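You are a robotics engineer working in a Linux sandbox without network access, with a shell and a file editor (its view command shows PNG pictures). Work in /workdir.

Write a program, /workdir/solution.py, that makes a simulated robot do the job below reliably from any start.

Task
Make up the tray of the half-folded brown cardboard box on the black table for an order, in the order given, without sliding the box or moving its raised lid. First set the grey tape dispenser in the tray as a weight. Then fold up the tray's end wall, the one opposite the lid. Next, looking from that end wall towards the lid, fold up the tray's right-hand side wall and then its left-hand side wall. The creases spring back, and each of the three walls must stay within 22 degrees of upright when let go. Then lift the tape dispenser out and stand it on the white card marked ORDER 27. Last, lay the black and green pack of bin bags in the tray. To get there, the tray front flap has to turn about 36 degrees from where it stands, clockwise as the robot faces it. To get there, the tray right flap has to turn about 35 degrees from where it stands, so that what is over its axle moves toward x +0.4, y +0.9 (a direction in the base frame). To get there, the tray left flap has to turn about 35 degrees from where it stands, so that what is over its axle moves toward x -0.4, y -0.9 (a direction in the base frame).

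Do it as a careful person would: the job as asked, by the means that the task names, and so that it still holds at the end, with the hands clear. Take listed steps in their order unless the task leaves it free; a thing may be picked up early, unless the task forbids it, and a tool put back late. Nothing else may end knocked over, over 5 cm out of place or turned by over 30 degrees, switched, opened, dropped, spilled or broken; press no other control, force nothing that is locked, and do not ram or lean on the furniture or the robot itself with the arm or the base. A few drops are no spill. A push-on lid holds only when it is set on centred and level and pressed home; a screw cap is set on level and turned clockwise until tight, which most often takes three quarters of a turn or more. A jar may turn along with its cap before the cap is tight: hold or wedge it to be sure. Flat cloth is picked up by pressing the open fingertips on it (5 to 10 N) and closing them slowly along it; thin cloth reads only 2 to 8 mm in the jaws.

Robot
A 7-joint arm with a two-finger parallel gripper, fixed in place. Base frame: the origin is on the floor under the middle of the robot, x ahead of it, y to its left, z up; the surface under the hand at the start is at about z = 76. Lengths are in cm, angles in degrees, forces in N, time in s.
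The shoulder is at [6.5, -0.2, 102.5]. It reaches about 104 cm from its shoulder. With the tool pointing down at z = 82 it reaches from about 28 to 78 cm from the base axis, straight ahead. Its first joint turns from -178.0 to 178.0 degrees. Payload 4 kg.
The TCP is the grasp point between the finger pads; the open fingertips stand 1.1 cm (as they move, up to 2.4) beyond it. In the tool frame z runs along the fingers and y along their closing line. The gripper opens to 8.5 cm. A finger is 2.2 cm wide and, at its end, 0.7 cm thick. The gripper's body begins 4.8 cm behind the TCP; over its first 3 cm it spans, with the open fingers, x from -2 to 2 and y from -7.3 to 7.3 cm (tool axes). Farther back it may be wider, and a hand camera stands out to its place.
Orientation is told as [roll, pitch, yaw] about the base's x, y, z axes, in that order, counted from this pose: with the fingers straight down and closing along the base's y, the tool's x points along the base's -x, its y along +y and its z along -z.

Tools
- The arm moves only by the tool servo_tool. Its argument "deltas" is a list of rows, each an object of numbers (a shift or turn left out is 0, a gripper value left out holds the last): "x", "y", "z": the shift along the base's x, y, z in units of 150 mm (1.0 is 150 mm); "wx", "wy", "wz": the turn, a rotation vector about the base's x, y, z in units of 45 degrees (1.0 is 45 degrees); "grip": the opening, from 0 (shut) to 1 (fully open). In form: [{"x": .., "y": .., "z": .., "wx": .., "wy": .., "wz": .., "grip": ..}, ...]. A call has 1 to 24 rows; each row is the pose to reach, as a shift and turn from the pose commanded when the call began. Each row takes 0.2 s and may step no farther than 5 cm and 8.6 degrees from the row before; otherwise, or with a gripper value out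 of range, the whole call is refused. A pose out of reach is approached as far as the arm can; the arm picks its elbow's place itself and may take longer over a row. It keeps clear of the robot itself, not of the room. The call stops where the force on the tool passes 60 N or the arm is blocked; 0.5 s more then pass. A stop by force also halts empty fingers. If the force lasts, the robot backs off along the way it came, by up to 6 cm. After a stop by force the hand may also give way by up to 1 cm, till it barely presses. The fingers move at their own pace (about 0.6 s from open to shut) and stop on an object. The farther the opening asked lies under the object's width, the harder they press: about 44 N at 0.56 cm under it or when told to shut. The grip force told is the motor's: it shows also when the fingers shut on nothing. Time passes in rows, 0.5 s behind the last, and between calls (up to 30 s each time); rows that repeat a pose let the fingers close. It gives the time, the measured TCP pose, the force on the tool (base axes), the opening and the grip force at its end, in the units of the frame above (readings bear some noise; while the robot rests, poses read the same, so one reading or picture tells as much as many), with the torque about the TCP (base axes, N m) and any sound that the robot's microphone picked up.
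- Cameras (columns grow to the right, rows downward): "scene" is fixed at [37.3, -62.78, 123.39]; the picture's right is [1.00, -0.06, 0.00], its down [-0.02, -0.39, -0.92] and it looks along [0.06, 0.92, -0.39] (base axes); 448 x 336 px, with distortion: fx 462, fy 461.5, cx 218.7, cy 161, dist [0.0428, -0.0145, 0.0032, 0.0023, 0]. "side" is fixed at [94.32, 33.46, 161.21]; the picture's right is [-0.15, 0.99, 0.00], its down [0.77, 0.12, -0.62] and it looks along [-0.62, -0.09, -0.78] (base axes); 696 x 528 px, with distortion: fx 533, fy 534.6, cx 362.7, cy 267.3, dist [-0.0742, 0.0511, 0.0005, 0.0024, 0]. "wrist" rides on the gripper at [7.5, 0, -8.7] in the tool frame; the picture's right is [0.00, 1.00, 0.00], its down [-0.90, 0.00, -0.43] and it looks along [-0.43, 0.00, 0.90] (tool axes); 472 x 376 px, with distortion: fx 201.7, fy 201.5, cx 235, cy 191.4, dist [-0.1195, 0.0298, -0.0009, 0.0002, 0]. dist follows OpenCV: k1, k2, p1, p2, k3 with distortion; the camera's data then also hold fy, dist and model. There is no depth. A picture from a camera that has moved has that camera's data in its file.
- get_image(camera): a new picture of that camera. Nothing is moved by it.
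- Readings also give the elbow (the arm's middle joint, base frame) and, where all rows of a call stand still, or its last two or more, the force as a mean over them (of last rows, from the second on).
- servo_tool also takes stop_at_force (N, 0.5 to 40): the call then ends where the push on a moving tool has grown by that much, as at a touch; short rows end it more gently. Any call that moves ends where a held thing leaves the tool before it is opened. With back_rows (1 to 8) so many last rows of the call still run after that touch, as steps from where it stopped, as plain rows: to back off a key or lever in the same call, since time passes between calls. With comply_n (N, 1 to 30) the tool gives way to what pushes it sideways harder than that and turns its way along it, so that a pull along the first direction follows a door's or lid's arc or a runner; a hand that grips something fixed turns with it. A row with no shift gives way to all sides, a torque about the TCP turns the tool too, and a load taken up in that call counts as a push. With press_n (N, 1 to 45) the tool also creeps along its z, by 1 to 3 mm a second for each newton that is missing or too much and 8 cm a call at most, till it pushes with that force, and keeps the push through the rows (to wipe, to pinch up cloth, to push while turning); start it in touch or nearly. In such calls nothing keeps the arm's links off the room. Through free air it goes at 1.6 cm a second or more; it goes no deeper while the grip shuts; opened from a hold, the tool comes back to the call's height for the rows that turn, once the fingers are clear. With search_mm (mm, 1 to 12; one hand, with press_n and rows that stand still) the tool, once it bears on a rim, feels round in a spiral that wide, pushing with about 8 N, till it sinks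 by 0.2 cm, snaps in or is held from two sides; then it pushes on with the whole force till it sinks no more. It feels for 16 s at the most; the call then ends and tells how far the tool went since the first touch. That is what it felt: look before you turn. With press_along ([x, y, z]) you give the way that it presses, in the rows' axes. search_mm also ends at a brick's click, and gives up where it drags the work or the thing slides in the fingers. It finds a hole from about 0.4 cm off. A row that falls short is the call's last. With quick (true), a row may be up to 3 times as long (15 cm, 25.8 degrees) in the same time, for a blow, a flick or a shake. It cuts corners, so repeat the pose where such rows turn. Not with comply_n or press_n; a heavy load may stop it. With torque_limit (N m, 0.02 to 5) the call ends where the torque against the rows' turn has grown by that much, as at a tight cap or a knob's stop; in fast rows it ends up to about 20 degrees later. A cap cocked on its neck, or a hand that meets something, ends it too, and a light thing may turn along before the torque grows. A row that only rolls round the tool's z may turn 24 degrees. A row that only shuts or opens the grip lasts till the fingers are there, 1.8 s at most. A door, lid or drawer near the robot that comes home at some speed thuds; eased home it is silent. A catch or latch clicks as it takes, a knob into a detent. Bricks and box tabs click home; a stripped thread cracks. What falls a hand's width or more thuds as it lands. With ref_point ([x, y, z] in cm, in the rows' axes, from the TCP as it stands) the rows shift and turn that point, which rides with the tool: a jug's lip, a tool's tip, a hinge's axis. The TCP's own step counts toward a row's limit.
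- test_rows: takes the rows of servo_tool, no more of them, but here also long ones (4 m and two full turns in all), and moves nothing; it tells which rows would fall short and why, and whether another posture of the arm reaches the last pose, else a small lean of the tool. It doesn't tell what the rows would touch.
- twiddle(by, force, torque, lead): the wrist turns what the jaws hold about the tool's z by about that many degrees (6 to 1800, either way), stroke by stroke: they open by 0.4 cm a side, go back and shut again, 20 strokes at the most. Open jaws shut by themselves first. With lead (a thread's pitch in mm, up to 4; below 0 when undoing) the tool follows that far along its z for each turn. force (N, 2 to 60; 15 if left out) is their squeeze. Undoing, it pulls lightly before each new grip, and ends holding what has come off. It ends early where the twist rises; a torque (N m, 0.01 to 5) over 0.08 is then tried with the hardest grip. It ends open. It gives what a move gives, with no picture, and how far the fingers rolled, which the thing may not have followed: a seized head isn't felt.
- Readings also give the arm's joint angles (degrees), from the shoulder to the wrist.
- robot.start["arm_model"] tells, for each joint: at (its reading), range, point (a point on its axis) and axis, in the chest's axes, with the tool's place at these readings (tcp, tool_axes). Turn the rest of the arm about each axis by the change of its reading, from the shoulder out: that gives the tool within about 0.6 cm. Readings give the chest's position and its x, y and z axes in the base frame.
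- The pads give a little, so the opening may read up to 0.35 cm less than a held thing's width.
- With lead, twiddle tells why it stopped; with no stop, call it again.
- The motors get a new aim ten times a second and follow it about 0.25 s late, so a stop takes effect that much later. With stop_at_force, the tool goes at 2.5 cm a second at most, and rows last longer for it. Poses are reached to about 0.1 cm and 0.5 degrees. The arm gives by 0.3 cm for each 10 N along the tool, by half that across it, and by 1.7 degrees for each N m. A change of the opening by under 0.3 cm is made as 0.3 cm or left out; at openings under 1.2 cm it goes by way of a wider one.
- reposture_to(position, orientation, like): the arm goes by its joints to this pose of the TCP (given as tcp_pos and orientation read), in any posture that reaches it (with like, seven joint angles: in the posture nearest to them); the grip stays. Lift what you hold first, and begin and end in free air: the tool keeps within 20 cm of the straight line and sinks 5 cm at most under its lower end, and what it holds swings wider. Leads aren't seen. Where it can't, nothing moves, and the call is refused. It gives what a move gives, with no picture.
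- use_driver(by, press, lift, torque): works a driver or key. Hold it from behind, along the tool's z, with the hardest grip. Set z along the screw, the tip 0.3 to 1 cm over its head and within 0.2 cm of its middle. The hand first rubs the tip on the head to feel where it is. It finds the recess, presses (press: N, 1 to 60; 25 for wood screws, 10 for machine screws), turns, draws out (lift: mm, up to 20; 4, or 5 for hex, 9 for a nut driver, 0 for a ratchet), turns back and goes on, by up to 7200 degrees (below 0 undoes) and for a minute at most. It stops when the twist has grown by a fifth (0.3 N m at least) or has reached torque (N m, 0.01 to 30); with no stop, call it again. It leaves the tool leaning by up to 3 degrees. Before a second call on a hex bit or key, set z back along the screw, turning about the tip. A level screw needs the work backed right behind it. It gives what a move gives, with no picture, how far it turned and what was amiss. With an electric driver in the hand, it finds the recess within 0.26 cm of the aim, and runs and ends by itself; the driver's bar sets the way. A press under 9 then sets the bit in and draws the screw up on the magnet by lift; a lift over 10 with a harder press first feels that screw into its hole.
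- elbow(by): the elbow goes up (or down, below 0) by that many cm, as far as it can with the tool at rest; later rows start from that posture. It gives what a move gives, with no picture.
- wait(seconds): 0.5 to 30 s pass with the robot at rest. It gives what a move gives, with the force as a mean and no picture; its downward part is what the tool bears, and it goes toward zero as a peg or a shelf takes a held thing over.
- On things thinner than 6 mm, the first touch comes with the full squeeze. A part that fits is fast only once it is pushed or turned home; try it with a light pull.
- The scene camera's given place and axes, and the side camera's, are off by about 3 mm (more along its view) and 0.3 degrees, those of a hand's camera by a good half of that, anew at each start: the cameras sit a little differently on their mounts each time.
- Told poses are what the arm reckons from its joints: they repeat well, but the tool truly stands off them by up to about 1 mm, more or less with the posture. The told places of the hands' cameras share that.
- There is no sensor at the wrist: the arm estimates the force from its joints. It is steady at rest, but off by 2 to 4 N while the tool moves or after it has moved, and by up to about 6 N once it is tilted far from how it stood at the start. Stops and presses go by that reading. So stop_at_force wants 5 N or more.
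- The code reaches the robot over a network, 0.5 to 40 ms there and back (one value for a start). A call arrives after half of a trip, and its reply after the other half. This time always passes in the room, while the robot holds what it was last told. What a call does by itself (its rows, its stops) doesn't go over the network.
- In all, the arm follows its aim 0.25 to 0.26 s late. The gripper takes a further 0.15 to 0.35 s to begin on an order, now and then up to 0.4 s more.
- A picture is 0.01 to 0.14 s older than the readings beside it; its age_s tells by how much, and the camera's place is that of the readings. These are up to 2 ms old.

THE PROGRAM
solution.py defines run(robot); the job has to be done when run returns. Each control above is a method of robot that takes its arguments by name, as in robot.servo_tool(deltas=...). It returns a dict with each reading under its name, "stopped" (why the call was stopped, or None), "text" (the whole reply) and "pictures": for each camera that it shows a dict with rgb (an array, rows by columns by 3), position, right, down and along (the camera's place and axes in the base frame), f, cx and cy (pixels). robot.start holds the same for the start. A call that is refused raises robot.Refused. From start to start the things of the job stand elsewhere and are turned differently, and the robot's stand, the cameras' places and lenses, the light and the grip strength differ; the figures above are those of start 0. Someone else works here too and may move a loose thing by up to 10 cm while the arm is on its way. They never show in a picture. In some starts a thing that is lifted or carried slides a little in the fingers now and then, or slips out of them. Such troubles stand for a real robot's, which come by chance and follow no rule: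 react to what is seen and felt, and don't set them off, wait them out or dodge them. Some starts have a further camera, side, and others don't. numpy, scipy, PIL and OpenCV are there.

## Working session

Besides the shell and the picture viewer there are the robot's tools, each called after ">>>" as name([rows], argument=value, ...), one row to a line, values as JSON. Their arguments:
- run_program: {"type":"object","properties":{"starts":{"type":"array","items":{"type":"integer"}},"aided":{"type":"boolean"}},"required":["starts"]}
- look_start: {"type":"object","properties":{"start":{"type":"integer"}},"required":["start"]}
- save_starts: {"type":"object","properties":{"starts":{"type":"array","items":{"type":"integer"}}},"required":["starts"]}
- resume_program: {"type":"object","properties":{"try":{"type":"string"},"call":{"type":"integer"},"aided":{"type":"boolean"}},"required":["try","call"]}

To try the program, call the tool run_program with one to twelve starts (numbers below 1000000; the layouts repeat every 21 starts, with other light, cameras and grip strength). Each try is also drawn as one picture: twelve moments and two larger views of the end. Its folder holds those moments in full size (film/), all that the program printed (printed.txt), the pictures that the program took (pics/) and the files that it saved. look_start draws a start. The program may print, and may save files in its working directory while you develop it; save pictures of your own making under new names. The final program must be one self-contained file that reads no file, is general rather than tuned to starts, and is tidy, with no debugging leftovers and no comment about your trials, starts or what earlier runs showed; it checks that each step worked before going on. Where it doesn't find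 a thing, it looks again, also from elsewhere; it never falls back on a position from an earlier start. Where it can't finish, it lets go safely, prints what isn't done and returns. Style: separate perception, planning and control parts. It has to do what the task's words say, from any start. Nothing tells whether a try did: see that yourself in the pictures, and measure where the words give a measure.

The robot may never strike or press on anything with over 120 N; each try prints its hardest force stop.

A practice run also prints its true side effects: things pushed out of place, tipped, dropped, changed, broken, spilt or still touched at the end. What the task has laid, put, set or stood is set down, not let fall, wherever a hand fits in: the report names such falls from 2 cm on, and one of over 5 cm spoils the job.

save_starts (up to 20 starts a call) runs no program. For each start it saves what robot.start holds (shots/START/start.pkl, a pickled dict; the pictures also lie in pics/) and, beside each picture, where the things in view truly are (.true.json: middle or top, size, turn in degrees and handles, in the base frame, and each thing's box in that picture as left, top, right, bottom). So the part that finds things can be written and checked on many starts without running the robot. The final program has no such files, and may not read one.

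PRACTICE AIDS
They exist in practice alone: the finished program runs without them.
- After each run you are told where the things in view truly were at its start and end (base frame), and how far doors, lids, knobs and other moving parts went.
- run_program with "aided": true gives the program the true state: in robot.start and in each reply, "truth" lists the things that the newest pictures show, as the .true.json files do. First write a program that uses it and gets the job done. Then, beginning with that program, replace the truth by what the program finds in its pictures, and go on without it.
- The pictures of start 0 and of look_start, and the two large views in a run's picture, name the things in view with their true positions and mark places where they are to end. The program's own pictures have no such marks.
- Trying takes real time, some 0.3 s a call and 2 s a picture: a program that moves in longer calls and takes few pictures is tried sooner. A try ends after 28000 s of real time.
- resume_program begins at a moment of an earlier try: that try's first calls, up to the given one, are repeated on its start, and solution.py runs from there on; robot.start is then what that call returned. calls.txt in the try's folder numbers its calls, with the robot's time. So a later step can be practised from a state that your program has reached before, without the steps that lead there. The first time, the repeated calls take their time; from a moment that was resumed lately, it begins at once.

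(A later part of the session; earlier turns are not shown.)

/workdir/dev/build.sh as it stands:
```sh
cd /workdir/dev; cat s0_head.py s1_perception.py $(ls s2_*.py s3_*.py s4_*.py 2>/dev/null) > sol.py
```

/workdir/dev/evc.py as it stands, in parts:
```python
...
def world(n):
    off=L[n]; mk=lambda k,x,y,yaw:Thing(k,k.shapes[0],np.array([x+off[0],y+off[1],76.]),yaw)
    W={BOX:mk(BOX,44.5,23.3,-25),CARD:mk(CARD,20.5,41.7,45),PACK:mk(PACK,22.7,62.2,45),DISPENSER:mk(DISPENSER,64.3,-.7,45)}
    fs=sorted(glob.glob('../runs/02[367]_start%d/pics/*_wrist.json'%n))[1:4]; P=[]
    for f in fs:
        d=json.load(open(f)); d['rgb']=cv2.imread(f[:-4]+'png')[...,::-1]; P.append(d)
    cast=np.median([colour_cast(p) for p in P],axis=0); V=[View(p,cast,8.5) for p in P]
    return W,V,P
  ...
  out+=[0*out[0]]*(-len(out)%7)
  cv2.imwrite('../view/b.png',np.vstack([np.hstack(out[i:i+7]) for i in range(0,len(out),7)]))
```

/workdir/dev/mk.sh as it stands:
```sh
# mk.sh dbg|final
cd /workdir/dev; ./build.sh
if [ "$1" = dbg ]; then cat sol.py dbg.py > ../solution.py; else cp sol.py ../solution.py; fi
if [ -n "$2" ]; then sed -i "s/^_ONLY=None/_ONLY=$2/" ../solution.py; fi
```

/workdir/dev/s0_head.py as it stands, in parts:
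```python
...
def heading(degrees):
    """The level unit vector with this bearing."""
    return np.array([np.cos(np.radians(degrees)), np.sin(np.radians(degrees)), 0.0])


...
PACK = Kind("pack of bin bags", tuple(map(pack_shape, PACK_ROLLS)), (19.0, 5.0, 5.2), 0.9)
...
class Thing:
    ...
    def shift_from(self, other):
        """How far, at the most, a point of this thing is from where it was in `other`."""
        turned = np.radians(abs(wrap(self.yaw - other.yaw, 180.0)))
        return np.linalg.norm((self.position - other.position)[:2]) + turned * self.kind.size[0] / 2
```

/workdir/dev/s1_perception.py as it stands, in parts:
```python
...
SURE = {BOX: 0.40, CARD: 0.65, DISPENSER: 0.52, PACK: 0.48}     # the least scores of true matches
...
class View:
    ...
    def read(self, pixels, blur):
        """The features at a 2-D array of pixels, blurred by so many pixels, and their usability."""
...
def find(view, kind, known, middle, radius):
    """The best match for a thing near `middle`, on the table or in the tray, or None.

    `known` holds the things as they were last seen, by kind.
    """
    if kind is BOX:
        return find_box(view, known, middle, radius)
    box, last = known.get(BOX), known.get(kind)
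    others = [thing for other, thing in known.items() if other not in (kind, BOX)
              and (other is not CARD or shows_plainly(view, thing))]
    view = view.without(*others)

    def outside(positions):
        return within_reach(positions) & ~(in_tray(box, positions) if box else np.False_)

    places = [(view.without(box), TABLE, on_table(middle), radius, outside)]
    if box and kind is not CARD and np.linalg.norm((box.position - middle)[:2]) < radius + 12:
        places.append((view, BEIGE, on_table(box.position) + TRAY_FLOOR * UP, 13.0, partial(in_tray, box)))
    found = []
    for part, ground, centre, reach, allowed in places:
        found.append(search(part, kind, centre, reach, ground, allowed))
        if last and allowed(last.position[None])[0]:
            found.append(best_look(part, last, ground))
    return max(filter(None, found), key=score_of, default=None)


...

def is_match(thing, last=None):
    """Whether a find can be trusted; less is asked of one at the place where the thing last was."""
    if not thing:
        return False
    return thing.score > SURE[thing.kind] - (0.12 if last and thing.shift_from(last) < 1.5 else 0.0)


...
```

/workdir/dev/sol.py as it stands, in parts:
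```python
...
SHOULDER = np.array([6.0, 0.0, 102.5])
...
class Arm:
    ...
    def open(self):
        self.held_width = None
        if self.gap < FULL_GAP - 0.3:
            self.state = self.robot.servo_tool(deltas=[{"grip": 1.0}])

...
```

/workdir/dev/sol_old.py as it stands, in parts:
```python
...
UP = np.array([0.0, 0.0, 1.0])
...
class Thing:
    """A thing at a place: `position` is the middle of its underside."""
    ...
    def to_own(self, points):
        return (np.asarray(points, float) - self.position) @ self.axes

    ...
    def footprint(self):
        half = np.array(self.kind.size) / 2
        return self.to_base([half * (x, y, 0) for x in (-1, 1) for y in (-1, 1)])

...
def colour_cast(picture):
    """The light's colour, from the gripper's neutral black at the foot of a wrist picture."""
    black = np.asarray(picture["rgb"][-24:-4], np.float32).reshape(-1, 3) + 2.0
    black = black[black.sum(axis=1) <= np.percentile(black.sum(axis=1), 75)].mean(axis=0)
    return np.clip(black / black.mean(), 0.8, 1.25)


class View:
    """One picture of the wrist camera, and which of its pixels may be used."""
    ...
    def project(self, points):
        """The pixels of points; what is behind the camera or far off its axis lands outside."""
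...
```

```bash
cd /workdir/dev && python3 - <<'E'
def sub(f,a,b):
    s=open(f).read(); assert s.count(a)==1,(f,a,s.count(a)); open(f,'w').write(s.replace(a,b))
sub('s1_perception.py','''    return max(filter(None, found), key=score_of, default=None)
''','''    return max(filter(None, found), key=partial(trust, last=last), default=None)
''')
sub('s1_perception.py','''def is_match(thing, last=None):
    """Whether a find can be trusted; less is asked of one at the place where the thing last was."""
    if not thing:
        return False
    return thing.score > SURE[thing.kind] - (0.12 if last and thing.shift_from(last) < 1.5 else 0.0)
''','''def trust(thing, last):
    """A find's score, raised if it is at the place where the thing last was."""
    return thing.score + (0.12 if last and thing.shift_from(last) < 1.5 else 0.0)


def is_match(thing, last=None):
    return thing is not None and trust(thing, last) > SURE[thing.kind]
''')
E
./build.sh; OMP_NUM_THREADS=1 timeout 570 python3 evq.py 2 | grep -v "tilt  [56][56].*roll  -[67][05] ....s *$" | grep -v "tilt  [56][56].*roll  -[67][05] ...s $"; head -30 evs.py
```

```text
231
029_start116/p05.pkl tilt 116 h 15 | 0.59 e -0.5 -0.1    1 roll   60 1.5s | 0.79 e -0.1 -0.2   -1 roll -130 1.6s 
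029_start116/p06.pkl tilt 116 h  7 | 0.66 e -1.5  0.5    0 roll   75 1.3s | 0.76 e -0.1 -0.1    1 roll -130 1.7s 
029_start116/p07.pkl tilt 116 h  3 | 0.71 e -0.1 -0.3    3 roll   45 1.9s | 0.70 e  1.1 -0.1    2 roll -130 2.1s 
029_start116/p09.pkl tilt 116 h 21 | 0.76 e -0.1 -0.2    1 roll   60 1.9s | 0.80 e -0.0 -0.1    0 roll -130 2.5s 
029_start116/p10.pkl tilt 167 h 21 | 0.61 e -0.7 -0.2    1 roll   60 2.1s | 0.86 e -0.2 -0.2   -0 roll  180 2.3s 
029_start116/p11.pkl tilt 159 h 21 | 0.63 e -0.8 -0.0    1 roll   60 2.1s | 0.85 e -0.3 -0.1   -0 roll  150 2.5s 
029_start116/p12.pkl tilt 118 h 21 | 0.64 e -0.5 -0.1   -1 roll   60 2.3s | 0.83 e -0.2 -0.1  179 roll  120 2.6s 
029_start116/p13.pkl tilt  81 h 21 | 0.64 e -0.1 -0.0    1 roll   60 2.1s | 0.84 e -0.0 -0.2   -0 roll   90 2.6s 
029_start116/p14.pkl tilt  56 h 21 | 0.71 e -0.1 -0.2    0 roll   45 2.1s | 0.83 e -0.1 -0.2   -1 roll   60 2.4s 
0 90 score 0.793 0.68 rms [0.33 0.26 0.45 8.51] max [ 1.   0.5  0.9 15. ]
1 90 score 0.794 0.69 rms [0.31 0.25 0.48 8.37] max [ 0.9  0.5  1.6 15. ]
# which grasp options would rescue the failing moved-dispenser cases
import sol
from sol import *
import sys,time
np.set_printoptions(precision=1,suppress=True,linewidth=200)
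rng=np.random.default_rng(int(sys.argv[1])); N=int(sys.argv[2])
def mkgrasps(leans,offs):
    def g(thing):
        o=[]
        for h,l,a in itertools.product((0,180),leans,offs):
            o.append((0.1*abs(l)+0.3*a*a,pose_with((GRASP_HEIGHT-PACK_AXIS)*UP,thing.to_base((a,0,PACK_AXIS)),thing.yaw+h,0,l)))
        return sorted(o,key=lambda x:x[0])
    return g
V={'base':mkgrasps(LEANS,(0,)),'l38':mkgrasps(LEANS+(38,-38),(0,)),'l45':mkgrasps(LEANS+(38,-38,45,-45),(0,)),'l38o1.5':mkgrasps(LEANS+(38,-38),(0,-1.5,1.5)),'l38o3':mkgrasps(LEANS+(38,-38),(0,-3,3)),'l30o5.5':mkgrasps(LEANS,(0,-5.5,5.5))}
for it in range(N):
    off=np.array([[0,0],[10.6,3.5],[7.1,7.1],[17.7,3.5],[3.5,-3.5],[-3.5,3.5],[7.1,0],[0,7.1],[17.7,3.5]][rng.integers(9)])
    mk=lambda k,x,y,yaw:Thing(k,k.shapes[len(k.shapes)//2],np.array([x+off[0],y+off[1],76.]),yaw)
    W={BOX:mk(BOX,44.5,23.3,-25),CARD:mk(CARD,20.5,41.7,45),PACK:mk(PACK,22.7,62.2,45)}
    while True:
        d=heading(rng.uniform(0,360))*rng.uniform(4,10); D=mk(DISPENSER,64.3+d[0],-.7+d[1],45+rng.uniform(-12,12))
        gap=Room([W[BOX]]).tree.query(D.to_base(D.shape.cloud))[0].min(); q=W[BOX].to_own(D.position)
        if d@heading(45)>-6 and gap>1.5 and (q[0]>21 or q[1]<-14): break
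    W[DISPENSER]=D; room=lambda but=None:Room([t for k,t in W.items() if k is not but]); now=survey_pose(0)
    res={}
    for n,g in V.items():
        sol.grasps=g
        try: a=plan_picking(room(DISPENSER),now,D,W[BOX]); res[n]='%.0f/%.1f'%(a.hold[5],a.room)
        except Mishap: res[n]='-'
        if n=='base' and res[n]!='-': break
    else: print(off,D.position[:2],q[:2],'yaw %.0f gap %.1f'%(D.yaw,gap),res,flush=True)
```

```bash
cd /workdir/dev && cat > evu.py <<'E'
from evc import *
from multiprocessing import Pool
def one(n):
    W,V,P=world(n); known={k:t for k,t in W.items() if k is not PACK}; s='%d '%n
    for v,b in zip(V,(60,25,-10)):
        th=find(v,PACK,known,SHOULDER+60*heading(b),42.)
        s+='| %.2f %5.1f r%4d '%(th.score,th.shift_from(W[PACK]),th.shape.roll) if th else '| none'
    return s
with Pool(2) as P: print('\n'.join(P.map(one,list(L))))
E
OMP_NUM_THREADS=1 timeout 570 python3 evu.py
```

```text
100 | 0.41  34.9 r   0 | 0.55   0.7 r -15 | 0.26  93.0 r  45 
101 | 0.56   0.2 r   0 | 0.62   0.6 r -15 | 0.30 112.8 r -75 
102 | 0.69   0.6 r  15 | 0.57   0.4 r -15 | 0.22  94.1 r   0 
103 | 0.67   0.5 r  15 | 0.59   0.7 r -15 | 0.21  66.1 r -30 
104 | 0.67   1.0 r  15 | 0.56   0.6 r -15 | 0.19  97.2 r -90 
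105 | 0.58   0.5 r   0 | 0.59   0.7 r -15 | 0.30 111.4 r -60 
106 | 0.66   0.2 r   0 | 0.55   0.4 r -15 | 0.20  94.4 r  30 
107 | 0.55   0.0 r   0 | 0.60   0.9 r -15 | 0.28 112.7 r -60 
108 | 0.41   7.3 r-130 | 0.58   0.9 r -15 | 0.38  76.1 r   0 
109 | 0.62   0.8 r  15 | 0.57   0.7 r -15 | 0.22  85.2 r -45 
110 | 0.36  37.6 r   0 | 0.59   0.6 r -15 | 0.17  97.1 r -90 
111 | 0.36  32.9 r -30 | 0.60   0.8 r -15 | 0.19  80.6 r  45 
112 | 0.35  33.0 r   0 | 0.54   0.5 r -15 | 0.24  90.0 r  60 
113 | 0.61   0.6 r  15 | 0.60   0.7 r -15 | 0.27 108.5 r -60 
114 | 0.29  37.6 r   0 | 0.56   0.4 r -15 | 0.23  89.9 r  60 
115 | 0.38  37.4 r -75 | 0.60   0.8 r -15 | 0.31  86.9 r -15 
116 | 0.58   0.3 r   0 | 0.59   0.7 r -15 | 0.33 109.6 r -90 
117 | 0.56   0.8 r -15 | 0.55   0.4 r -15 | 0.30  50.4 r   0 
118 | 0.46  12.6 r  60 | 0.59   0.4 r -15 | 0.26  97.5 r   0 
119 | 0.57   0.4 r   0 | 0.60   0.7 r -15 | 0.32 113.3 r -75 
120 | 0.66   0.1 r   0 | 0.57   0.4 r -15 | 0.21  56.1 r   0 
121 | 0.69   0.6 r  15 | 0.57   0.7 r -15 | 0.21  94.8 r  30 
122 | 0.57   0.5 r   0 | 0.60   0.6 r -15 | 0.29 113.4 r -60 
123 | 0.68   1.1 r  15 | 0.56   0.7 r -15 | 0.27  94.7 r  15 
124 | 0.51   9.1 r  60 | 0.54   0.8 r -15 | 0.31  78.0 r -15 
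125 | 0.69   0.7 r  15 | 0.56   0.6 r -15 | 0.26  94.5 r  15 
```

```bash
cd /workdir/dev && cat > evu2.py <<'E'
from evc import *
import sol_old as O, sol as N
from multiprocessing import Pool
def one(n):
    W,V,P=world(n); s='%d '%n; cast=np.median([colour_cast(p) for p in P],axis=0)
    for M in (O,N):
        K={k.name:k for k in (M.BOX,M.CARD,M.DISPENSER,M.PACK)}
        known={K[k.name]:M.Thing(K[k.name],K[k.name].shapes[0],t.position,t.yaw) for k,t in W.items() if k is not PACK}
        v=M.View(P[0],cast,8.5); th=M.find(v,M.PACK,known,SHOULDER+60*heading(60),42.)
        s+='| %.2f %s y%4.0f r%4d '%(th.score,W[PACK].to_own(th.position)[:2].round(1),th.yaw,th.shape.roll)
    im=np.ascontiguousarray(P[0]['rgb'][...,::-1]); 
    for t,c in ((W[PACK],(0,255,0)),(th,(0,0,255))): cv2.polylines(im,[V[0].project(t.footprint()[[0,1,3,2]]+2*UP).astype(np.int32)],True,c)
    cv2.putText(im,str(n),(2,14),0,.5,(0,255,255))
    return s,im[:250]
with Pool(2) as P: R=P.map(one,[100,108,110,111,112,114,115,118,124])
print('\n'.join(r[0] for r in R)); out=[cv2.resize(r[1],(472,250)) for r in R]
cv2.imwrite('../view/b.png',np.vstack([np.hstack(out[i:i+3]) for i in range(0,len(out),3)]))
E
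OMP_NUM_THREADS=1 timeout 570 python3 evu2.py
```

```text
100 | 0.40 [ -6.5 -22.5] y -22 r   0 | 0.41 [ -6.5 -22.6] y -24 r   0 
108 | 0.51 [ 2.4 -7.3] y  39 r  60 | 0.41 [-4.3 -5.8] y-136 r-130 
110 | 0.33 [ -5.1 -23.1] y -40 r   0 | 0.36 [ -4.6 -22.8] y -42 r   0 
111 | 0.33 [  9.3 -10.2] y  18 r  60 | 0.36 [ -2.5 -24.6] y -85 r -30 
112 | 0.35 [ -7.9 -22.5] y -10 r   0 | 0.35 [ -7.9 -22.5] y -10 r   0 
114 | 0.29 [ -5.  -22.4] y -42 r   0 | 0.29 [ -4.9 -22.4] y -43 r   0 
115 | 0.38 [ -1.5 -29.5] y 179 r -75 | 0.38 [ -1.6 -29.6] y 178 r -75 
118 | 0.46 [ 7.7 -8.2] y  33 r  60 | 0.46 [ 7.6 -7.8] y  35 r  60 
124 | 0.45 [ 2.2 -5.9] y  44 r  75 | 0.51 [ 2.4 -7.3] y  37 r  60 
```

View /workdir/view/b.png

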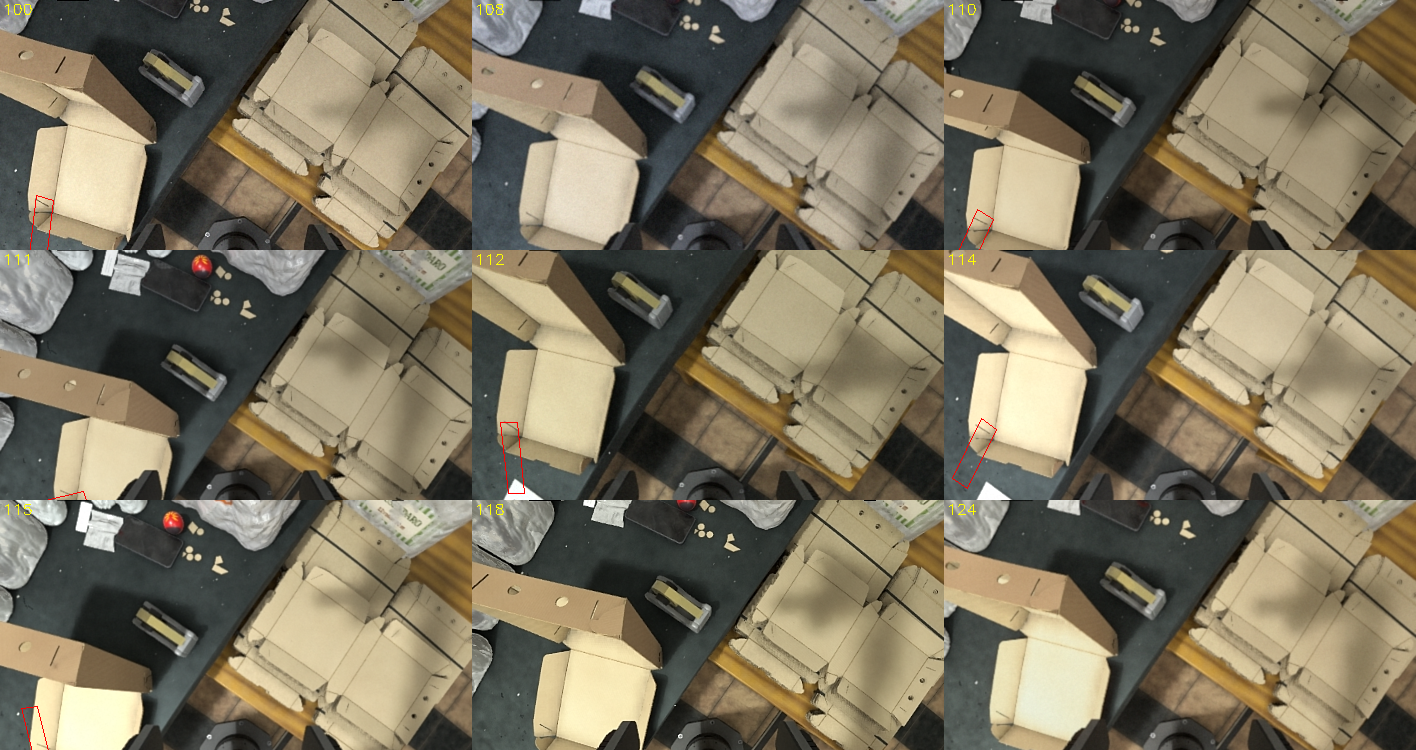

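```bash
cd /workdir/dev && sed -i 's/for v,b in zip(V,(60,25,-10)):/for v,b in zip(sorted(V,key=lambda v:-v.origin[1]),(60,25,-10)):/' evu.py && OMP_NUM_THREADS=1 timeout 570 python3 evu.py; bash mk.sh final; awk 'length>120{print FILENAME": "FNR": "length}' ../solution.py; python3 -m pyflakes ../solution.py 2>&1 | head
```

```text
100 | 0.69   0.9 r  15 | 0.55   0.7 r -15 | 0.25  94.8 r  15 
101 | 0.56   0.2 r   0 | 0.62   0.6 r -15 | 0.30 112.8 r -75 
102 | 0.69   0.6 r  15 | 0.57   0.4 r -15 | 0.22  94.1 r   0 
103 | 0.67   0.5 r  15 | 0.59   0.7 r -15 | 0.21  66.1 r -30 
104 | 0.67   1.0 r  15 | 0.56   0.6 r -15 | 0.19  97.2 r -90 
105 | 0.58   0.5 r   0 | 0.59   0.7 r -15 | 0.30 111.4 r -60 
106 | 0.66   0.2 r   0 | 0.55   0.4 r -15 | 0.20  94.4 r  30 
107 | 0.55   0.0 r   0 | 0.60   0.9 r -15 | 0.28 112.7 r -60 
108 | 0.68   0.2 r  15 | 0.58   0.9 r -15 | 0.35  89.8 r  60 
109 | 0.62   0.8 r  15 | 0.57   0.7 r -15 | 0.22  85.2 r -45 
110 | 0.60   0.1 r   0 | 0.59   0.6 r -15 | 0.21  85.0 r -45 
111 | 0.60   0.7 r   0 | 0.60   0.8 r -15 | 0.31 110.6 r -75 
112 | 0.75   0.4 r  15 | 0.54   0.5 r -15 | 0.27  63.0 r -30 
113 | 0.61   0.6 r  15 | 0.60   0.7 r -15 | 0.27 108.5 r -60 
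114 | 0.75   0.6 r  15 | 0.56   0.4 r -15 | 0.29  62.9 r -30 
115 | 0.56   0.3 r   0 | 0.60   0.8 r -15 | 0.31 112.0 r -75 
116 | 0.58   0.3 r   0 | 0.59   0.7 r -15 | 0.33 109.6 r -90 
117 | 0.74   0.9 r  15 | 0.55   0.4 r -15 | 0.25  94.1 r  15 
118 | 0.66   0.5 r   0 | 0.59   0.4 r -15 | 0.19  84.0 r -45 
119 | 0.57   0.4 r   0 | 0.60   0.7 r -15 | 0.32 113.3 r -75 
120 | 0.66   0.1 r   0 | 0.57   0.4 r -15 | 0.21  56.1 r   0 
121 | 0.69   0.6 r  15 | 0.57   0.7 r -15 | 0.21  94.8 r  30 
122 | 0.57   0.5 r   0 | 0.60   0.6 r -15 | 0.29 113.4 r -60 
123 | 0.68   1.1 r  15 | 0.56   0.7 r -15 | 0.27  94.7 r  15 
124 | 0.68   0.7 r  15 | 0.54   0.8 r -15 | 0.27  93.0 r  30 
125 | 0.69   0.7 r  15 | 0.56   0.6 r -15 | 0.26  94.5 r  15 
python3.13: No module named pyflakes
```

```bash
cd /workdir && bash dev/mk.sh dbg "[7,8,9]"; sed -n 150,158p runs/029_start116/calls.txt; wc -l runs/029_start116/calls.txt
```

```text
150 349.1 s servo_tool
151 350.6 s servo_tool
152 352.6 s servo_tool
153 353.9 s servo_tool
154 354.0 s get_image
155 359.0 s servo_tool
156 363.7 s servo_tool
157 365.6 s servo_tool
158 366.3 s servo_tool
213 runs/029_start116/calls.txt
```

>>> resume_program(try="027_start116", call=114, aided=true)

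```text
start 116: the program ran to its end; ended at 379 s after 55 calls; force stops 0; side effects: none; picture: runs/030_start116/film.png
truly, at the start (base frame, cm): tape dispenser middle [64.3, -0.7, 79.6], turned 45.0 degrees; half-folded box middle [44.5, 23.4, 76.1], turned -25.0 degrees; tray front flap middle [32.5, 29.0, 78.4], turned to 54.0 degrees (shut 90.0, open 0.0); tray right flap middle [38.9, 12.5, 78.4], turned to 55.0 degrees (shut 90.0, open 0.0); tray left flap middle [49.2, 34.6, 78.4], turned to 55.0 degrees (shut 90.0, open 0.0); order card middle [20.5, 41.7, 76.1], turned 45.0 degrees; roll of bin bags middle [22.7, 62.2, 78.6], turned 45.0 degrees; box lid middle [-5.2, 71.4, 106.5], turned to -0.0 degrees (shut 0.0, open 98.0); takeaway box middle [-5.5, 71.2, 104.6], turned -138.0 degrees; box lid middle [-5.4, 71.9, 100.1], turned to -0.0 degrees (shut 0.0, open 98.0); takeaway box middle [-5.7, 71.7, 98.2], turned -139.0 degrees; takeaway box middle [-7.3, 72.7, 111.1], turned -139.0 degrees; box lid middle [-7.1, 73.0, 112.9], turned to -0.0 degrees (shut 0.0, open 98.0); box lid middle [-6.1, 72.5, 93.6], turned to -0.0 degrees (shut 0.0, open 98.0); takeaway box middle [-7.8, 73.3, 117.5], turned -138.0 degrees; box lid middle [-7.5, 73.6, 119.4], turned to -0.0 degrees (shut 0.0, open 98.0)
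truly, at the end (base frame, cm): tape dispenser middle [20.5, 42.0, 79.8], turned 46.0 degrees; half-folded box middle [44.6, 23.4, 76.1], turned -25.0 degrees; tray front flap middle [33.5, 28.5, 78.8], turned to 78.3 degrees (shut 90.0, open 0.0); tray right flap middle [39.6, 13.9, 78.9], turned to 88.1 degrees (shut 90.0, open 0.0); tray left flap middle [48.6, 33.3, 78.9], turned to 87.3 degrees (shut 90.0, open 0.0); order card middle [20.5, 41.7, 76.1], turned 45.0 degrees; roll of bin bags middle [44.8, 23.0, 78.8], turned -25.0 degrees; lid front flap middle [61.2, 15.6, 100.0], turned to 74.0 degrees (shut 74.0, open 0.0); lid right corner tab middle [55.9, 6.1, 100.7], turned to 85.4 degrees (shut 85.0, open 0.0); lid left corner tab middle [65.1, 25.8, 100.7], turned to 85.4 degrees (shut 85.0, open 0.0); lid right flap middle [54.6, 5.1, 88.5], turned to 73.0 degrees (shut 73.0, open 0.0); lid top flap middle [62.3, 15.1, 87.4], turned to 82.0 degrees (shut 82.0, open 0.0); lid left flap middle [65.0, 27.4, 88.5], turned to 73.0 degrees (shut 73.0, open 0.0); tray right corner tab middle [30.6, 19.3, 79.8], turned to 118.0 degrees (shut 90.0, open 0.0); tray left corner tab middle [38.7, 36.7, 79.8], turned to 116.4 degrees (shut 90.0, open 0.0); lid back flap middle [58.0, 17.1, 76.1], turned to -0.0 degrees (shut 98.0, open 0.0)
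truly, parts that move: tray front flap turns from 90 (shut) to 0 (open) degrees: 54 at the start, 54 to 78.3 on the way, 78.3 at the end; tray right flap turns from 90 (shut) to 0 (open) degrees: 55 at the start, 55 to 88.5 on the way, 88.1 at the end; tray left flap turns from 90 (shut) to 0 (open) degrees: 55 at the start, 55 to 87.7 on the way, 87.3 at the end; box lid turns from 0 (shut) to 98 (open) degrees: -0 at the start, -0 to -0 on the way, -0 at the end; box lid turns from 0 (shut) to 98 (open) degrees: -0 at the start, -0 to -0 on the way, -0 at the end; box lid turns from 0 (shut) to 98 (open) degrees: -0 at the start, -0 to -0 on the way, -0 at the end; box lid turns from 0 (shut) to 98 (open) degrees: -0 at the start, -0 to -0 on the way, -0 at the end; box lid turns from 0 (shut) to 98 (open) degrees: -0 at the start, -0 to -0 on the way, -0 at the end
Done.
```

```bash
cd /workdir && grep -E "pack of|MOVED" runs/030_start116/log.txt | cut -c1-120 | tail -12; bash dev/mk.sh dbg "[8,9]"
```

```text
[266.1 #8] p03 pack of b 0.83 err -0.2 -0.3 179 roll 120 tilt 116 h 38 3.8s
[266.1 #8] p03 pack of b 0.74 err 0.2 -0.1 0 roll -130 tilt 116 h 38 3.5s
[266.1 #8] p03 pack of b 0.30 err -1.2 -103.1 84 roll -60 tilt 116 h 38 4.4s
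[297.9 #12] p05 pack of b 0.78 err 0.1 -0.1 0 roll -130 tilt 116 h 15 1.4s
[303.5 #14] p06 pack of b 0.75 err 0.0 -0.2 1 roll -130 tilt 116 h 7 1.5s
[308.3 #17] p07 pack of b 0.70 err 0.1 -0.0 4 roll -130 tilt 116 h 3 1.5s
[330.9 #29] p09 pack of b 0.81 err -0.3 -0.2 180 roll 75 tilt 116 h 21 1.7s
[350.4 #40] p10 pack of b 0.76 err -0.1 -0.0 1 roll -60 tilt 56 h 21 1.7s
[363.2 #45] MOVED roll o [44.9 23.5 78.7] -> [44.8 23.3 79.2] -24.0 33 tcp [44.65, 23.22, 80.39]
[366.4 #48] MOVED roll o [44.8 23.3 79.2] -> [44.8 23.  78.8] -25.0 2 tcp [44.56, 22.8, 79.88]
[369.7 #51] p11 pack of b 0.81 err -0.2 -0.4 0 roll 0 tilt 2 h 21 1.8s
```

>>> resume_program(try="029_start116", call=153, aided=true)

```text
start 116: the program ran to its end; ended at 491 s after 57 calls; force stops 0; side effects: none; picture: runs/031_start116/film.png
truly, at the start (base frame, cm): tape dispenser middle [64.3, -0.7, 79.6], turned 45.0 degrees; half-folded box middle [44.5, 23.4, 76.1], turned -25.0 degrees; tray front flap middle [32.5, 29.0, 78.4], turned to 54.0 degrees (shut 90.0, open 0.0); tray right flap middle [38.9, 12.5, 78.4], turned to 55.0 degrees (shut 90.0, open 0.0); tray left flap middle [49.2, 34.6, 78.4], turned to 55.0 degrees (shut 90.0, open 0.0); order card middle [20.5, 41.7, 76.1], turned 45.0 degrees; roll of bin bags middle [22.7, 62.2, 78.6], turned 45.0 degrees; box lid middle [-5.2, 71.4, 106.5], turned to -0.0 degrees (shut 0.0, open 98.0); takeaway box middle [-5.5, 71.2, 104.6], turned -138.0 degrees; box lid middle [-5.4, 71.9, 100.1], turned to -0.0 degrees (shut 0.0, open 98.0); takeaway box middle [-5.7, 71.7, 98.2], turned -139.0 degrees; takeaway box middle [-7.3, 72.7, 111.1], turned -139.0 degrees; box lid middle [-7.1, 73.0, 112.9], turned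 to -0.0 degrees (shut 0.0, open 98.0); box lid middle [-6.1, 72.5, 93.6], turned to -0.0 degrees (shut 0.0, open 98.0); takeaway box middle [-7.8, 73.3, 117.5], turned -138.0 degrees; box lid middle [-7.5, 73.6, 119.4], turned to -0.0 degrees (shut 0.0, open 98.0)
truly, at the end (base frame, cm): tape dispenser middle [20.5, 42.0, 79.8], turned 46.0 degrees; half-folded box middle [44.6, 23.3, 76.1], turned -25.0 degrees; tray front flap middle [33.5, 28.5, 78.8], turned to 78.9 degrees (shut 90.0, open 0.0); tray right flap middle [39.6, 13.8, 78.9], turned to 87.6 degrees (shut 90.0, open 0.0); tray left flap middle [48.6, 33.3, 78.9], turned to 86.8 degrees (shut 90.0, open 0.0); order card middle [20.5, 41.7, 76.1], turned 45.0 degrees; roll of bin bags middle [45.0, 22.9, 78.8], turned -25.0 degrees; lid front flap middle [61.2, 15.6, 100.0], turned to 74.0 degrees (shut 74.0, open 0.0); lid right corner tab middle [55.9, 6.0, 100.7], turned to 85.4 degrees (shut 85.0, open 0.0); lid left corner tab middle [65.1, 25.8, 100.7], turned to 85.4 degrees (shut 85.0, open 0.0); lid right flap middle [54.6, 5.1, 88.5], turned to 73.0 degrees (shut 73.0, open 0.0); lid top flap middle [62.3, 15.1, 87.4], turned to 82.0 degrees (shut 82.0, open 0.0); lid left flap middle [65.0, 27.4, 88.5], turned to 73.0 degrees (shut 73.0, open 0.0); tray right corner tab middle [30.6, 19.3, 79.7], turned to 117.5 degrees (shut 90.0, open 0.0); tray left corner tab middle [38.7, 36.7, 79.8], turned to 115.9 degrees (shut 90.0, open 0.0); lid back flap middle [58.0, 17.1, 76.1], turned to -0.0 degrees (shut 98.0, open 0.0)
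truly, parts that move: tray front flap turns from 90 (shut) to 0 (open) degrees: 54 at the start, 54 to 78.9 on the way, 78.9 at the end; tray right flap turns from 90 (shut) to 0 (open) degrees: 55 at the start, 55 to 88.5 on the way, 87.6 at the end; tray left flap turns from 90 (shut) to 0 (open) degrees: 55 at the start, 55 to 87.7 on the way, 86.8 at the end; box lid turns from 0 (shut) to 98 (open) degrees: -0 at the start, -0 to -0 on the way, -0 at the end; box lid turns from 0 (shut) to 98 (open) degrees: -0 at the start, -0 to -0 on the way, -0 at the end; box lid turns from 0 (shut) to 98 (open) degrees: -0 at the start, -0 to -0 on the way, -0 at the end; box lid turns from 0 (shut) to 98 (open) degrees: -0 at the start, -0 to -0 on the way, -0 at the end; box lid turns from 0 (shut) to 98 (open) degrees: -0 at the start, -0 to -0 on the way, -0 at the end
Done.
```

```bash
cd /workdir && grep -E "pack of" runs/031_start116/log.txt | cut -c1-120 | tail -6; bash dev/mk.sh final; cp solution.py dev/final_v3.py; python3 - <<'E'
import re,collections
s=open('/workdir/solution.py').read()
c=collections.Counter(re.findall(r'[A-Za-z_]\w*',s))
names=set(re.findall(r'^\s*(?:def|class) (\w+)',s,re.M))|set(re.findall(r'^([A-Z_]+) =',s,re.M))
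print('unused',[n for n in names if c[n]<2]); print('long',[i for i,l in enumerate(s.split('\n')) if len(l)>120]); print(s.count('\n'))
E
```

```text
[369.5 #8] p03 pack of b 0.84 err 0.1 -0.1 180 roll 180 tilt 167 h 38 4.4s
[369.5 #8] p03 pack of b 0.84 err -0.3 -0.2 -0 roll 180 tilt 167 h 38 3.8s
[419.0 #20] p04 pack of b 0.85 err -0.3 -0.2 -1 roll 180 tilt 159 h 20 2.3s
[438.7 #31] p05 pack of b 0.85 err -0.3 -0.2 -0 roll 90 tilt 81 h 22 2.3s
[459.8 #42] p06 pack of b 0.83 err -0.2 -0.2 0 roll 60 tilt 56 h 21 2.2s
[480.1 #53] p07 pack of b 0.77 err -0.1 -0.3 0 roll 0 tilt 2 h 22 2.3s
unused ['run']
long []
1412
```

>>> run_program(starts=[126,127,128,129,130,131,132,133,134,135,136,137])

```text
start 126: the program ran to its end; ended at 228 s after 112 calls; force stops 0; side effects: none; picture: runs/032_start126/film.png
truly, at the start (base frame, cm): tape dispenser middle [64.3, -0.7, 79.6], turned 45.0 degrees; half-folded box middle [44.5, 23.4, 76.1], turned -25.0 degrees; tray front flap middle [32.5, 29.0, 78.4], turned to 54.0 degrees (shut 90.0, open 0.0); tray right flap middle [38.9, 12.5, 78.4], turned to 55.0 degrees (shut 90.0, open 0.0); tray left flap middle [49.2, 34.6, 78.4], turned to 55.0 degrees (shut 90.0, open 0.0); order card middle [20.5, 41.7, 76.1], turned 45.0 degrees; roll of bin bags middle [22.7, 62.2, 78.6], turned 45.0 degrees; tray left corner tab middle [37.8, 38.6, 79.7], turned to 64.0 degrees (shut 90.0, open 0.0); box lid middle [-5.2, 71.4, 106.5], turned to -0.0 degrees (shut 0.0, open 98.0); takeaway box middle [-5.5, 71.2, 104.6], turned -138.0 degrees; box lid middle [-5.4, 71.9, 100.1], turned to -0.0 degrees (shut 0.0, open 98.0); takeaway box middle [-5.7, 71.7, 98.2], turned -139.0 degrees; tray right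 corner tab middle [28.8, 19.0, 79.8], turned to 81.0 degrees (shut 90.0, open 0.0); takeaway box middle [-7.3, 72.7, 111.1], turned -139.0 degrees; box lid middle [-7.1, 73.0, 112.9], turned to -0.0 degrees (shut 0.0, open 98.0); box lid middle [-6.1, 72.5, 93.6], turned to -0.0 degrees (shut 0.0, open 98.0)
truly, at the end (base frame, cm): tape dispenser middle [20.6, 42.1, 79.8], turned 45.0 degrees; half-folded box middle [44.6, 23.4, 76.1], turned -25.0 degrees; tray front flap middle [33.6, 28.5, 78.9], turned to 80.7 degrees (shut 90.0, open 0.0); tray right flap middle [39.6, 14.0, 78.9], turned to 90.1 degrees (shut 90.0, open 0.0); tray left flap middle [48.7, 33.4, 78.9], turned to 86.4 degrees (shut 90.0, open 0.0); order card middle [20.5, 41.8, 76.1], turned 45.0 degrees; roll of bin bags middle [45.0, 23.5, 78.8], turned -25.0 degrees; lid front flap middle [61.2, 15.6, 100.0], turned to 74.0 degrees (shut 74.0, open 0.0); lid right corner tab middle [55.9, 6.1, 100.7], turned to 85.4 degrees (shut 85.0, open 0.0); lid left corner tab middle [65.1, 25.8, 100.7], turned to 85.4 degrees (shut 85.0, open 0.0); lid right flap middle [54.6, 5.2, 88.5], turned to 73.0 degrees (shut 73.0, open 0.0); lid top flap middle [62.3, 15.1, 87.4], turned to 82.0 degrees (shut 82.0, open 0.0); lid left flap middle [65.0, 27.4, 88.5], turned to 73.0 degrees (shut 73.0, open 0.0); tray right corner tab middle [30.7, 19.5, 79.7], turned to 124.2 degrees (shut 90.0, open 0.0); tray left corner tab middle [38.8, 36.6, 79.7], turned to 118.2 degrees (shut 90.0, open 0.0); lid back flap middle [57.9, 17.1, 76.1], turned to -0.0 degrees (shut 98.0, open 0.0)
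truly, parts that move: tray front flap turns from 90 (shut) to 0 (open) degrees: 54 at the start, 53.9 to 101.9 on the way, 80.7 at the end; tray right flap turns from 90 (shut) to 0 (open) degrees: 55 at the start, 54.9 to 108 on the way, 90.1 at the end; tray left flap turns from 90 (shut) to 0 (open) degrees: 55 at the start, 54.9 to 104.2 on the way, 86.4 at the end; tray left corner tab turns from 90 (shut) to 0 (open) degrees: 64 at the start, 64 to 135.7 on the way, 118.2 at the end; box lid turns from 0 (shut) to 98 (open) degrees: -0 at the start, -0 to -0 on the way, -0 at the end; box lid turns from 0 (shut) to 98 (open) degrees: -0 at the start, -0 to -0 on the way, -0 at the end; tray right corner tab turns from 90 (shut) to 0 (open) degrees: 81 at the start, 81 to 142.1 on the way, 124.2 at the end; box lid turns from 0 (shut) to 98 (open) degrees: -0 at the start, -0 to -0 on the way, -0 at the end
Done.

start 127: the program ran to its end; ended at 239 s after 112 calls; force stops 0; side effects: none; picture: runs/032_start127/film.png
truly, at the start (base frame, cm): tape dispenser middle [75.0, 2.8, 79.6], turned 45.0 degrees; half-folded box middle [55.2, 26.9, 76.1], turned -25.0 degrees; tray front flap middle [43.1, 32.5, 78.4], turned to 54.0 degrees (shut 90.0, open 0.0); tray right flap middle [49.6, 16.0, 78.4], turned to 55.0 degrees (shut 90.0, open 0.0); tray left flap middle [59.9, 38.1, 78.4], turned to 55.0 degrees (shut 90.0, open 0.0); order card middle [31.1, 45.3, 76.1], turned 45.0 degrees; roll of bin bags middle [33.3, 65.7, 78.6], turned 45.0 degrees; tray right corner tab middle [39.5, 22.6, 79.8], turned to 81.0 degrees (shut 90.0, open 0.0); tray left corner tab middle [48.5, 42.1, 79.7], turned to 64.0 degrees (shut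 90.0, open 0.0); lid right corner tab middle [66.5, 9.6, 100.7], turned to 85.4 degrees (shut 85.0, open 0.0)
truly, at the end (base frame, cm): tape dispenser middle [31.2, 45.3, 79.8], turned -136.0 degrees; half-folded box middle [55.1, 26.8, 76.1], turned -25.0 degrees; tray front flap middle [44.2, 31.9, 78.9], turned to 81.4 degrees (shut 90.0, open 0.0); tray right flap middle [50.2, 17.3, 78.9], turned to 87.5 degrees (shut 90.0, open 0.0); tray left flap middle [59.1, 36.6, 78.9], turned to 91.1 degrees (shut 90.0, open 0.0); order card middle [31.1, 45.2, 76.1], turned 45.0 degrees; roll of bin bags middle [55.8, 26.5, 78.8], turned -25.0 degrees; lid right corner tab middle [66.5, 9.5, 100.7], turned to 85.4 degrees (shut 85.0, open 0.0); lid front flap middle [71.8, 19.1, 100.0], turned to 74.0 degrees (shut 74.0, open 0.0); tray right corner tab middle [41.3, 22.8, 79.7], turned to 120.9 degrees (shut 90.0, open 0.0); lid right flap middle [65.2, 8.6, 88.5], turned to 73.0 degrees (shut 73.0, open 0.0); lid left corner tab middle [75.7, 29.3, 100.7], turned to 85.4 degrees (shut 85.0, open 0.0); tray left corner tab middle [49.2, 39.9, 79.7], turned to 126.7 degrees (shut 90.0, open 0.0); lid top flap middle [72.8, 18.6, 87.4], turned to 82.0 degrees (shut 82.0, open 0.0); lid left flap middle [75.6, 30.9, 88.5], turned to 73.0 degrees (shut 73.0, open 0.0); lid right back tab middle [63.2, 9.0, 77.6], turned to 87.7 degrees (shut 88.0, open 0.0)
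truly, parts that move: tray front flap turns from 90 (shut) to 0 (open) degrees: 54 at the start, 53.9 to 103.2 on the way, 81.4 at the end; tray right flap turns from 90 (shut) to 0 (open) degrees: 55 at the start, 54.9 to 105.5 on the way, 87.5 at the end; tray left flap turns from 90 (shut) to 0 (open) degrees: 55 at the start, 54.9 to 108.9 on the way, 91.1 at the end; tray right corner tab turns from 90 (shut) to 0 (open) degrees: 81 at the start, 81 to 139 on the way, 120.9 at the end; tray left corner tab turns from 90 (shut) to 0 (open) degrees: 64 at the start, 64 to 144.6 on the way, 126.7 at the end; lid right corner tab turns from 85 (shut) to 0 (open) degrees: 85.4 at the start, 85.4 to 85.4 on the way, 85.4 at the end; box lid turns from 0 (shut) to 98 (open) degrees: -0 at the start, -0 to -0 on the way, -0 at the end; lid front flap turns from 74 (shut) to 0 (open) degrees: 74 at the start, 74 to 74 on the way, 74 at the end
Done.

start 128: the program ran to its end; ended at 272 s after 134 calls; force stops 0; side effects: box was pushed out of place; picture: runs/032_start128/film.png
truly, at the start (base frame, cm): tape dispenser middle [64.3, 6.4, 79.6], turned 45.0 degrees; half-folded box middle [44.5, 30.4, 76.1], turned -25.0 degrees; tray front flap middle [32.5, 36.0, 78.4], turned to 54.0 degrees (shut 90.0, open 0.0); tray right flap middle [38.9, 19.6, 78.4], turned to 55.0 degrees (shut 90.0, open 0.0); tray left flap middle [49.3, 41.7, 78.4], turned to 55.0 degrees (shut 90.0, open 0.0); order card middle [20.5, 48.8, 76.1], turned 45.0 degrees; roll of bin bags middle [22.7, 69.2, 78.6], turned 45.0 degrees; tray right corner tab middle [28.8, 26.1, 79.8], turned to 81.0 degrees (shut 90.0, open 0.0); tray left corner tab middle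 [37.9, 45.7, 79.7], turned to 64.0 degrees (shut 90.0, open 0.0); lid front flap middle [61.2, 22.6, 100.0], turned to 74.0 degrees (shut 74.0, open 0.0); lid right corner tab middle [55.9, 13.1, 100.7], turned to 85.4 degrees (shut 85.0, open 0.0); lid left corner tab middle [65.1, 32.9, 100.7], turned to 85.4 degrees (shut 85.0, open 0.0); lid right flap middle [54.6, 12.2, 88.5], turned to 73.0 degrees (shut 73.0, open 0.0); lid left flap middle [65.0, 34.4, 88.5], turned to 73.0 degrees (shut 73.0, open 0.0); lid top flap middle [62.3, 22.1, 87.4], turned to 82.0 degrees (shut 82.0, open 0.0); lid back flap middle [57.9, 24.2, 76.1], turned to -0.0 degrees (shut 98.0, open 0.0)
truly, at the end (base frame, cm): tape dispenser middle [56.4, 42.5, 79.8], turned 133.0 degrees; half-folded box middle [56.5, 42.7, 76.1], turned -46.0 degrees; tray front flap middle [48.1, 51.5, 78.8], turned to 80.0 degrees (shut 90.0, open 0.0); tray right flap middle [48.3, 35.6, 78.9], turned to 85.0 degrees (shut 90.0, open 0.0); tray left flap middle [65.0, 51.5, 78.4], turned to 54.8 degrees (shut 90.0, open 0.0); order card middle [20.5, 48.8, 76.1], turned 45.0 degrees; roll of bin bags middle [22.7, 69.2, 78.6], turned 45.0 degrees; lid right corner tab middle [60.7, 22.5, 100.7], turned to 85.4 degrees (shut 85.0, open 0.0); lid right flap middle [59.2, 22.1, 88.5], turned to 73.0 degrees (shut 73.0, open 0.0); lid front flap middle [69.2, 29.4, 100.0], turned to 74.0 degrees (shut 74.0, open 0.0); tray right corner tab middle [42.1, 44.0, 79.7], turned to 115.8 degrees (shut 90.0, open 0.0); lid right back tab middle [57.5, 23.2, 77.6], turned to 87.7 degrees (shut 88.0, open 0.0); lid top flap middle [70.0, 28.6, 87.4], turned to 82.0 degrees (shut 82.0, open 0.0); lid left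 corner tab middle [76.5, 37.5, 100.7], turned to 85.4 degrees (shut 85.0, open 0.0)
truly, parts that move: tray front flap turns from 90 (shut) to 0 (open) degrees: 54 at the start, 53.7 to 101.8 on the way, 80 at the end; tray right flap turns from 90 (shut) to 0 (open) degrees: 55 at the start, 55 to 102.7 on the way, 85 at the end; tray left flap turns from 90 (shut) to 0 (open) degrees: 55 at the start, 54.8 to 55 on the way, 54.8 at the end; tray right corner tab turns from 90 (shut) to 0 (open) degrees: 81 at the start, -0.1 to 133.5 on the way, 115.8 at the end; tray left corner tab turns from 90 (shut) to 0 (open) degrees: 64 at the start, 64 to 64 on the way, 64 at the end; lid front flap turns from 74 (shut) to 0 (open) degrees: 74 at the start, 74 to 74 on the way, 74 at the end; lid right corner tab turns from 85 (shut) to 0 (open) degrees: 85.4 at the start, 85.4 to 85.4 on the way, 85.4 at the end; lid left corner tab turns from 85 (shut) to 0 (open) degrees: 85.4 at the start, 85.4 to 85.4 on the way, 85.4 at the end
Trying again: the tape dispenser is not where it was.
Trying again: the tape dispenser cannot be set down on the box.
Trying again: the left-hand wall is out of reach.
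Trying again: the left-hand wall is out of reach.
Trying again: the left-hand wall is out of reach.
Trying again: the left-hand wall is out of reach.
Trying again: the left-hand wall is out of reach.
Trying again: the left-hand wall is out of reach.
Trying again: the left-hand wall is out of reach.
Trying again: the left-hand wall is out of reach.
Stopped, because the left-hand wall does not stay upright.
Not done: fold up the left-hand wall; see that all three walls stay up; stand the tape dispenser on the order card; lay the pack of bin bags in the tray; see that the pack lies the right way up; see that the walls are still up.

start 129: the program ran to its end; ended at 267 s after 120 calls; force stops 0; side effects: none; picture: runs/032_start129/film.png
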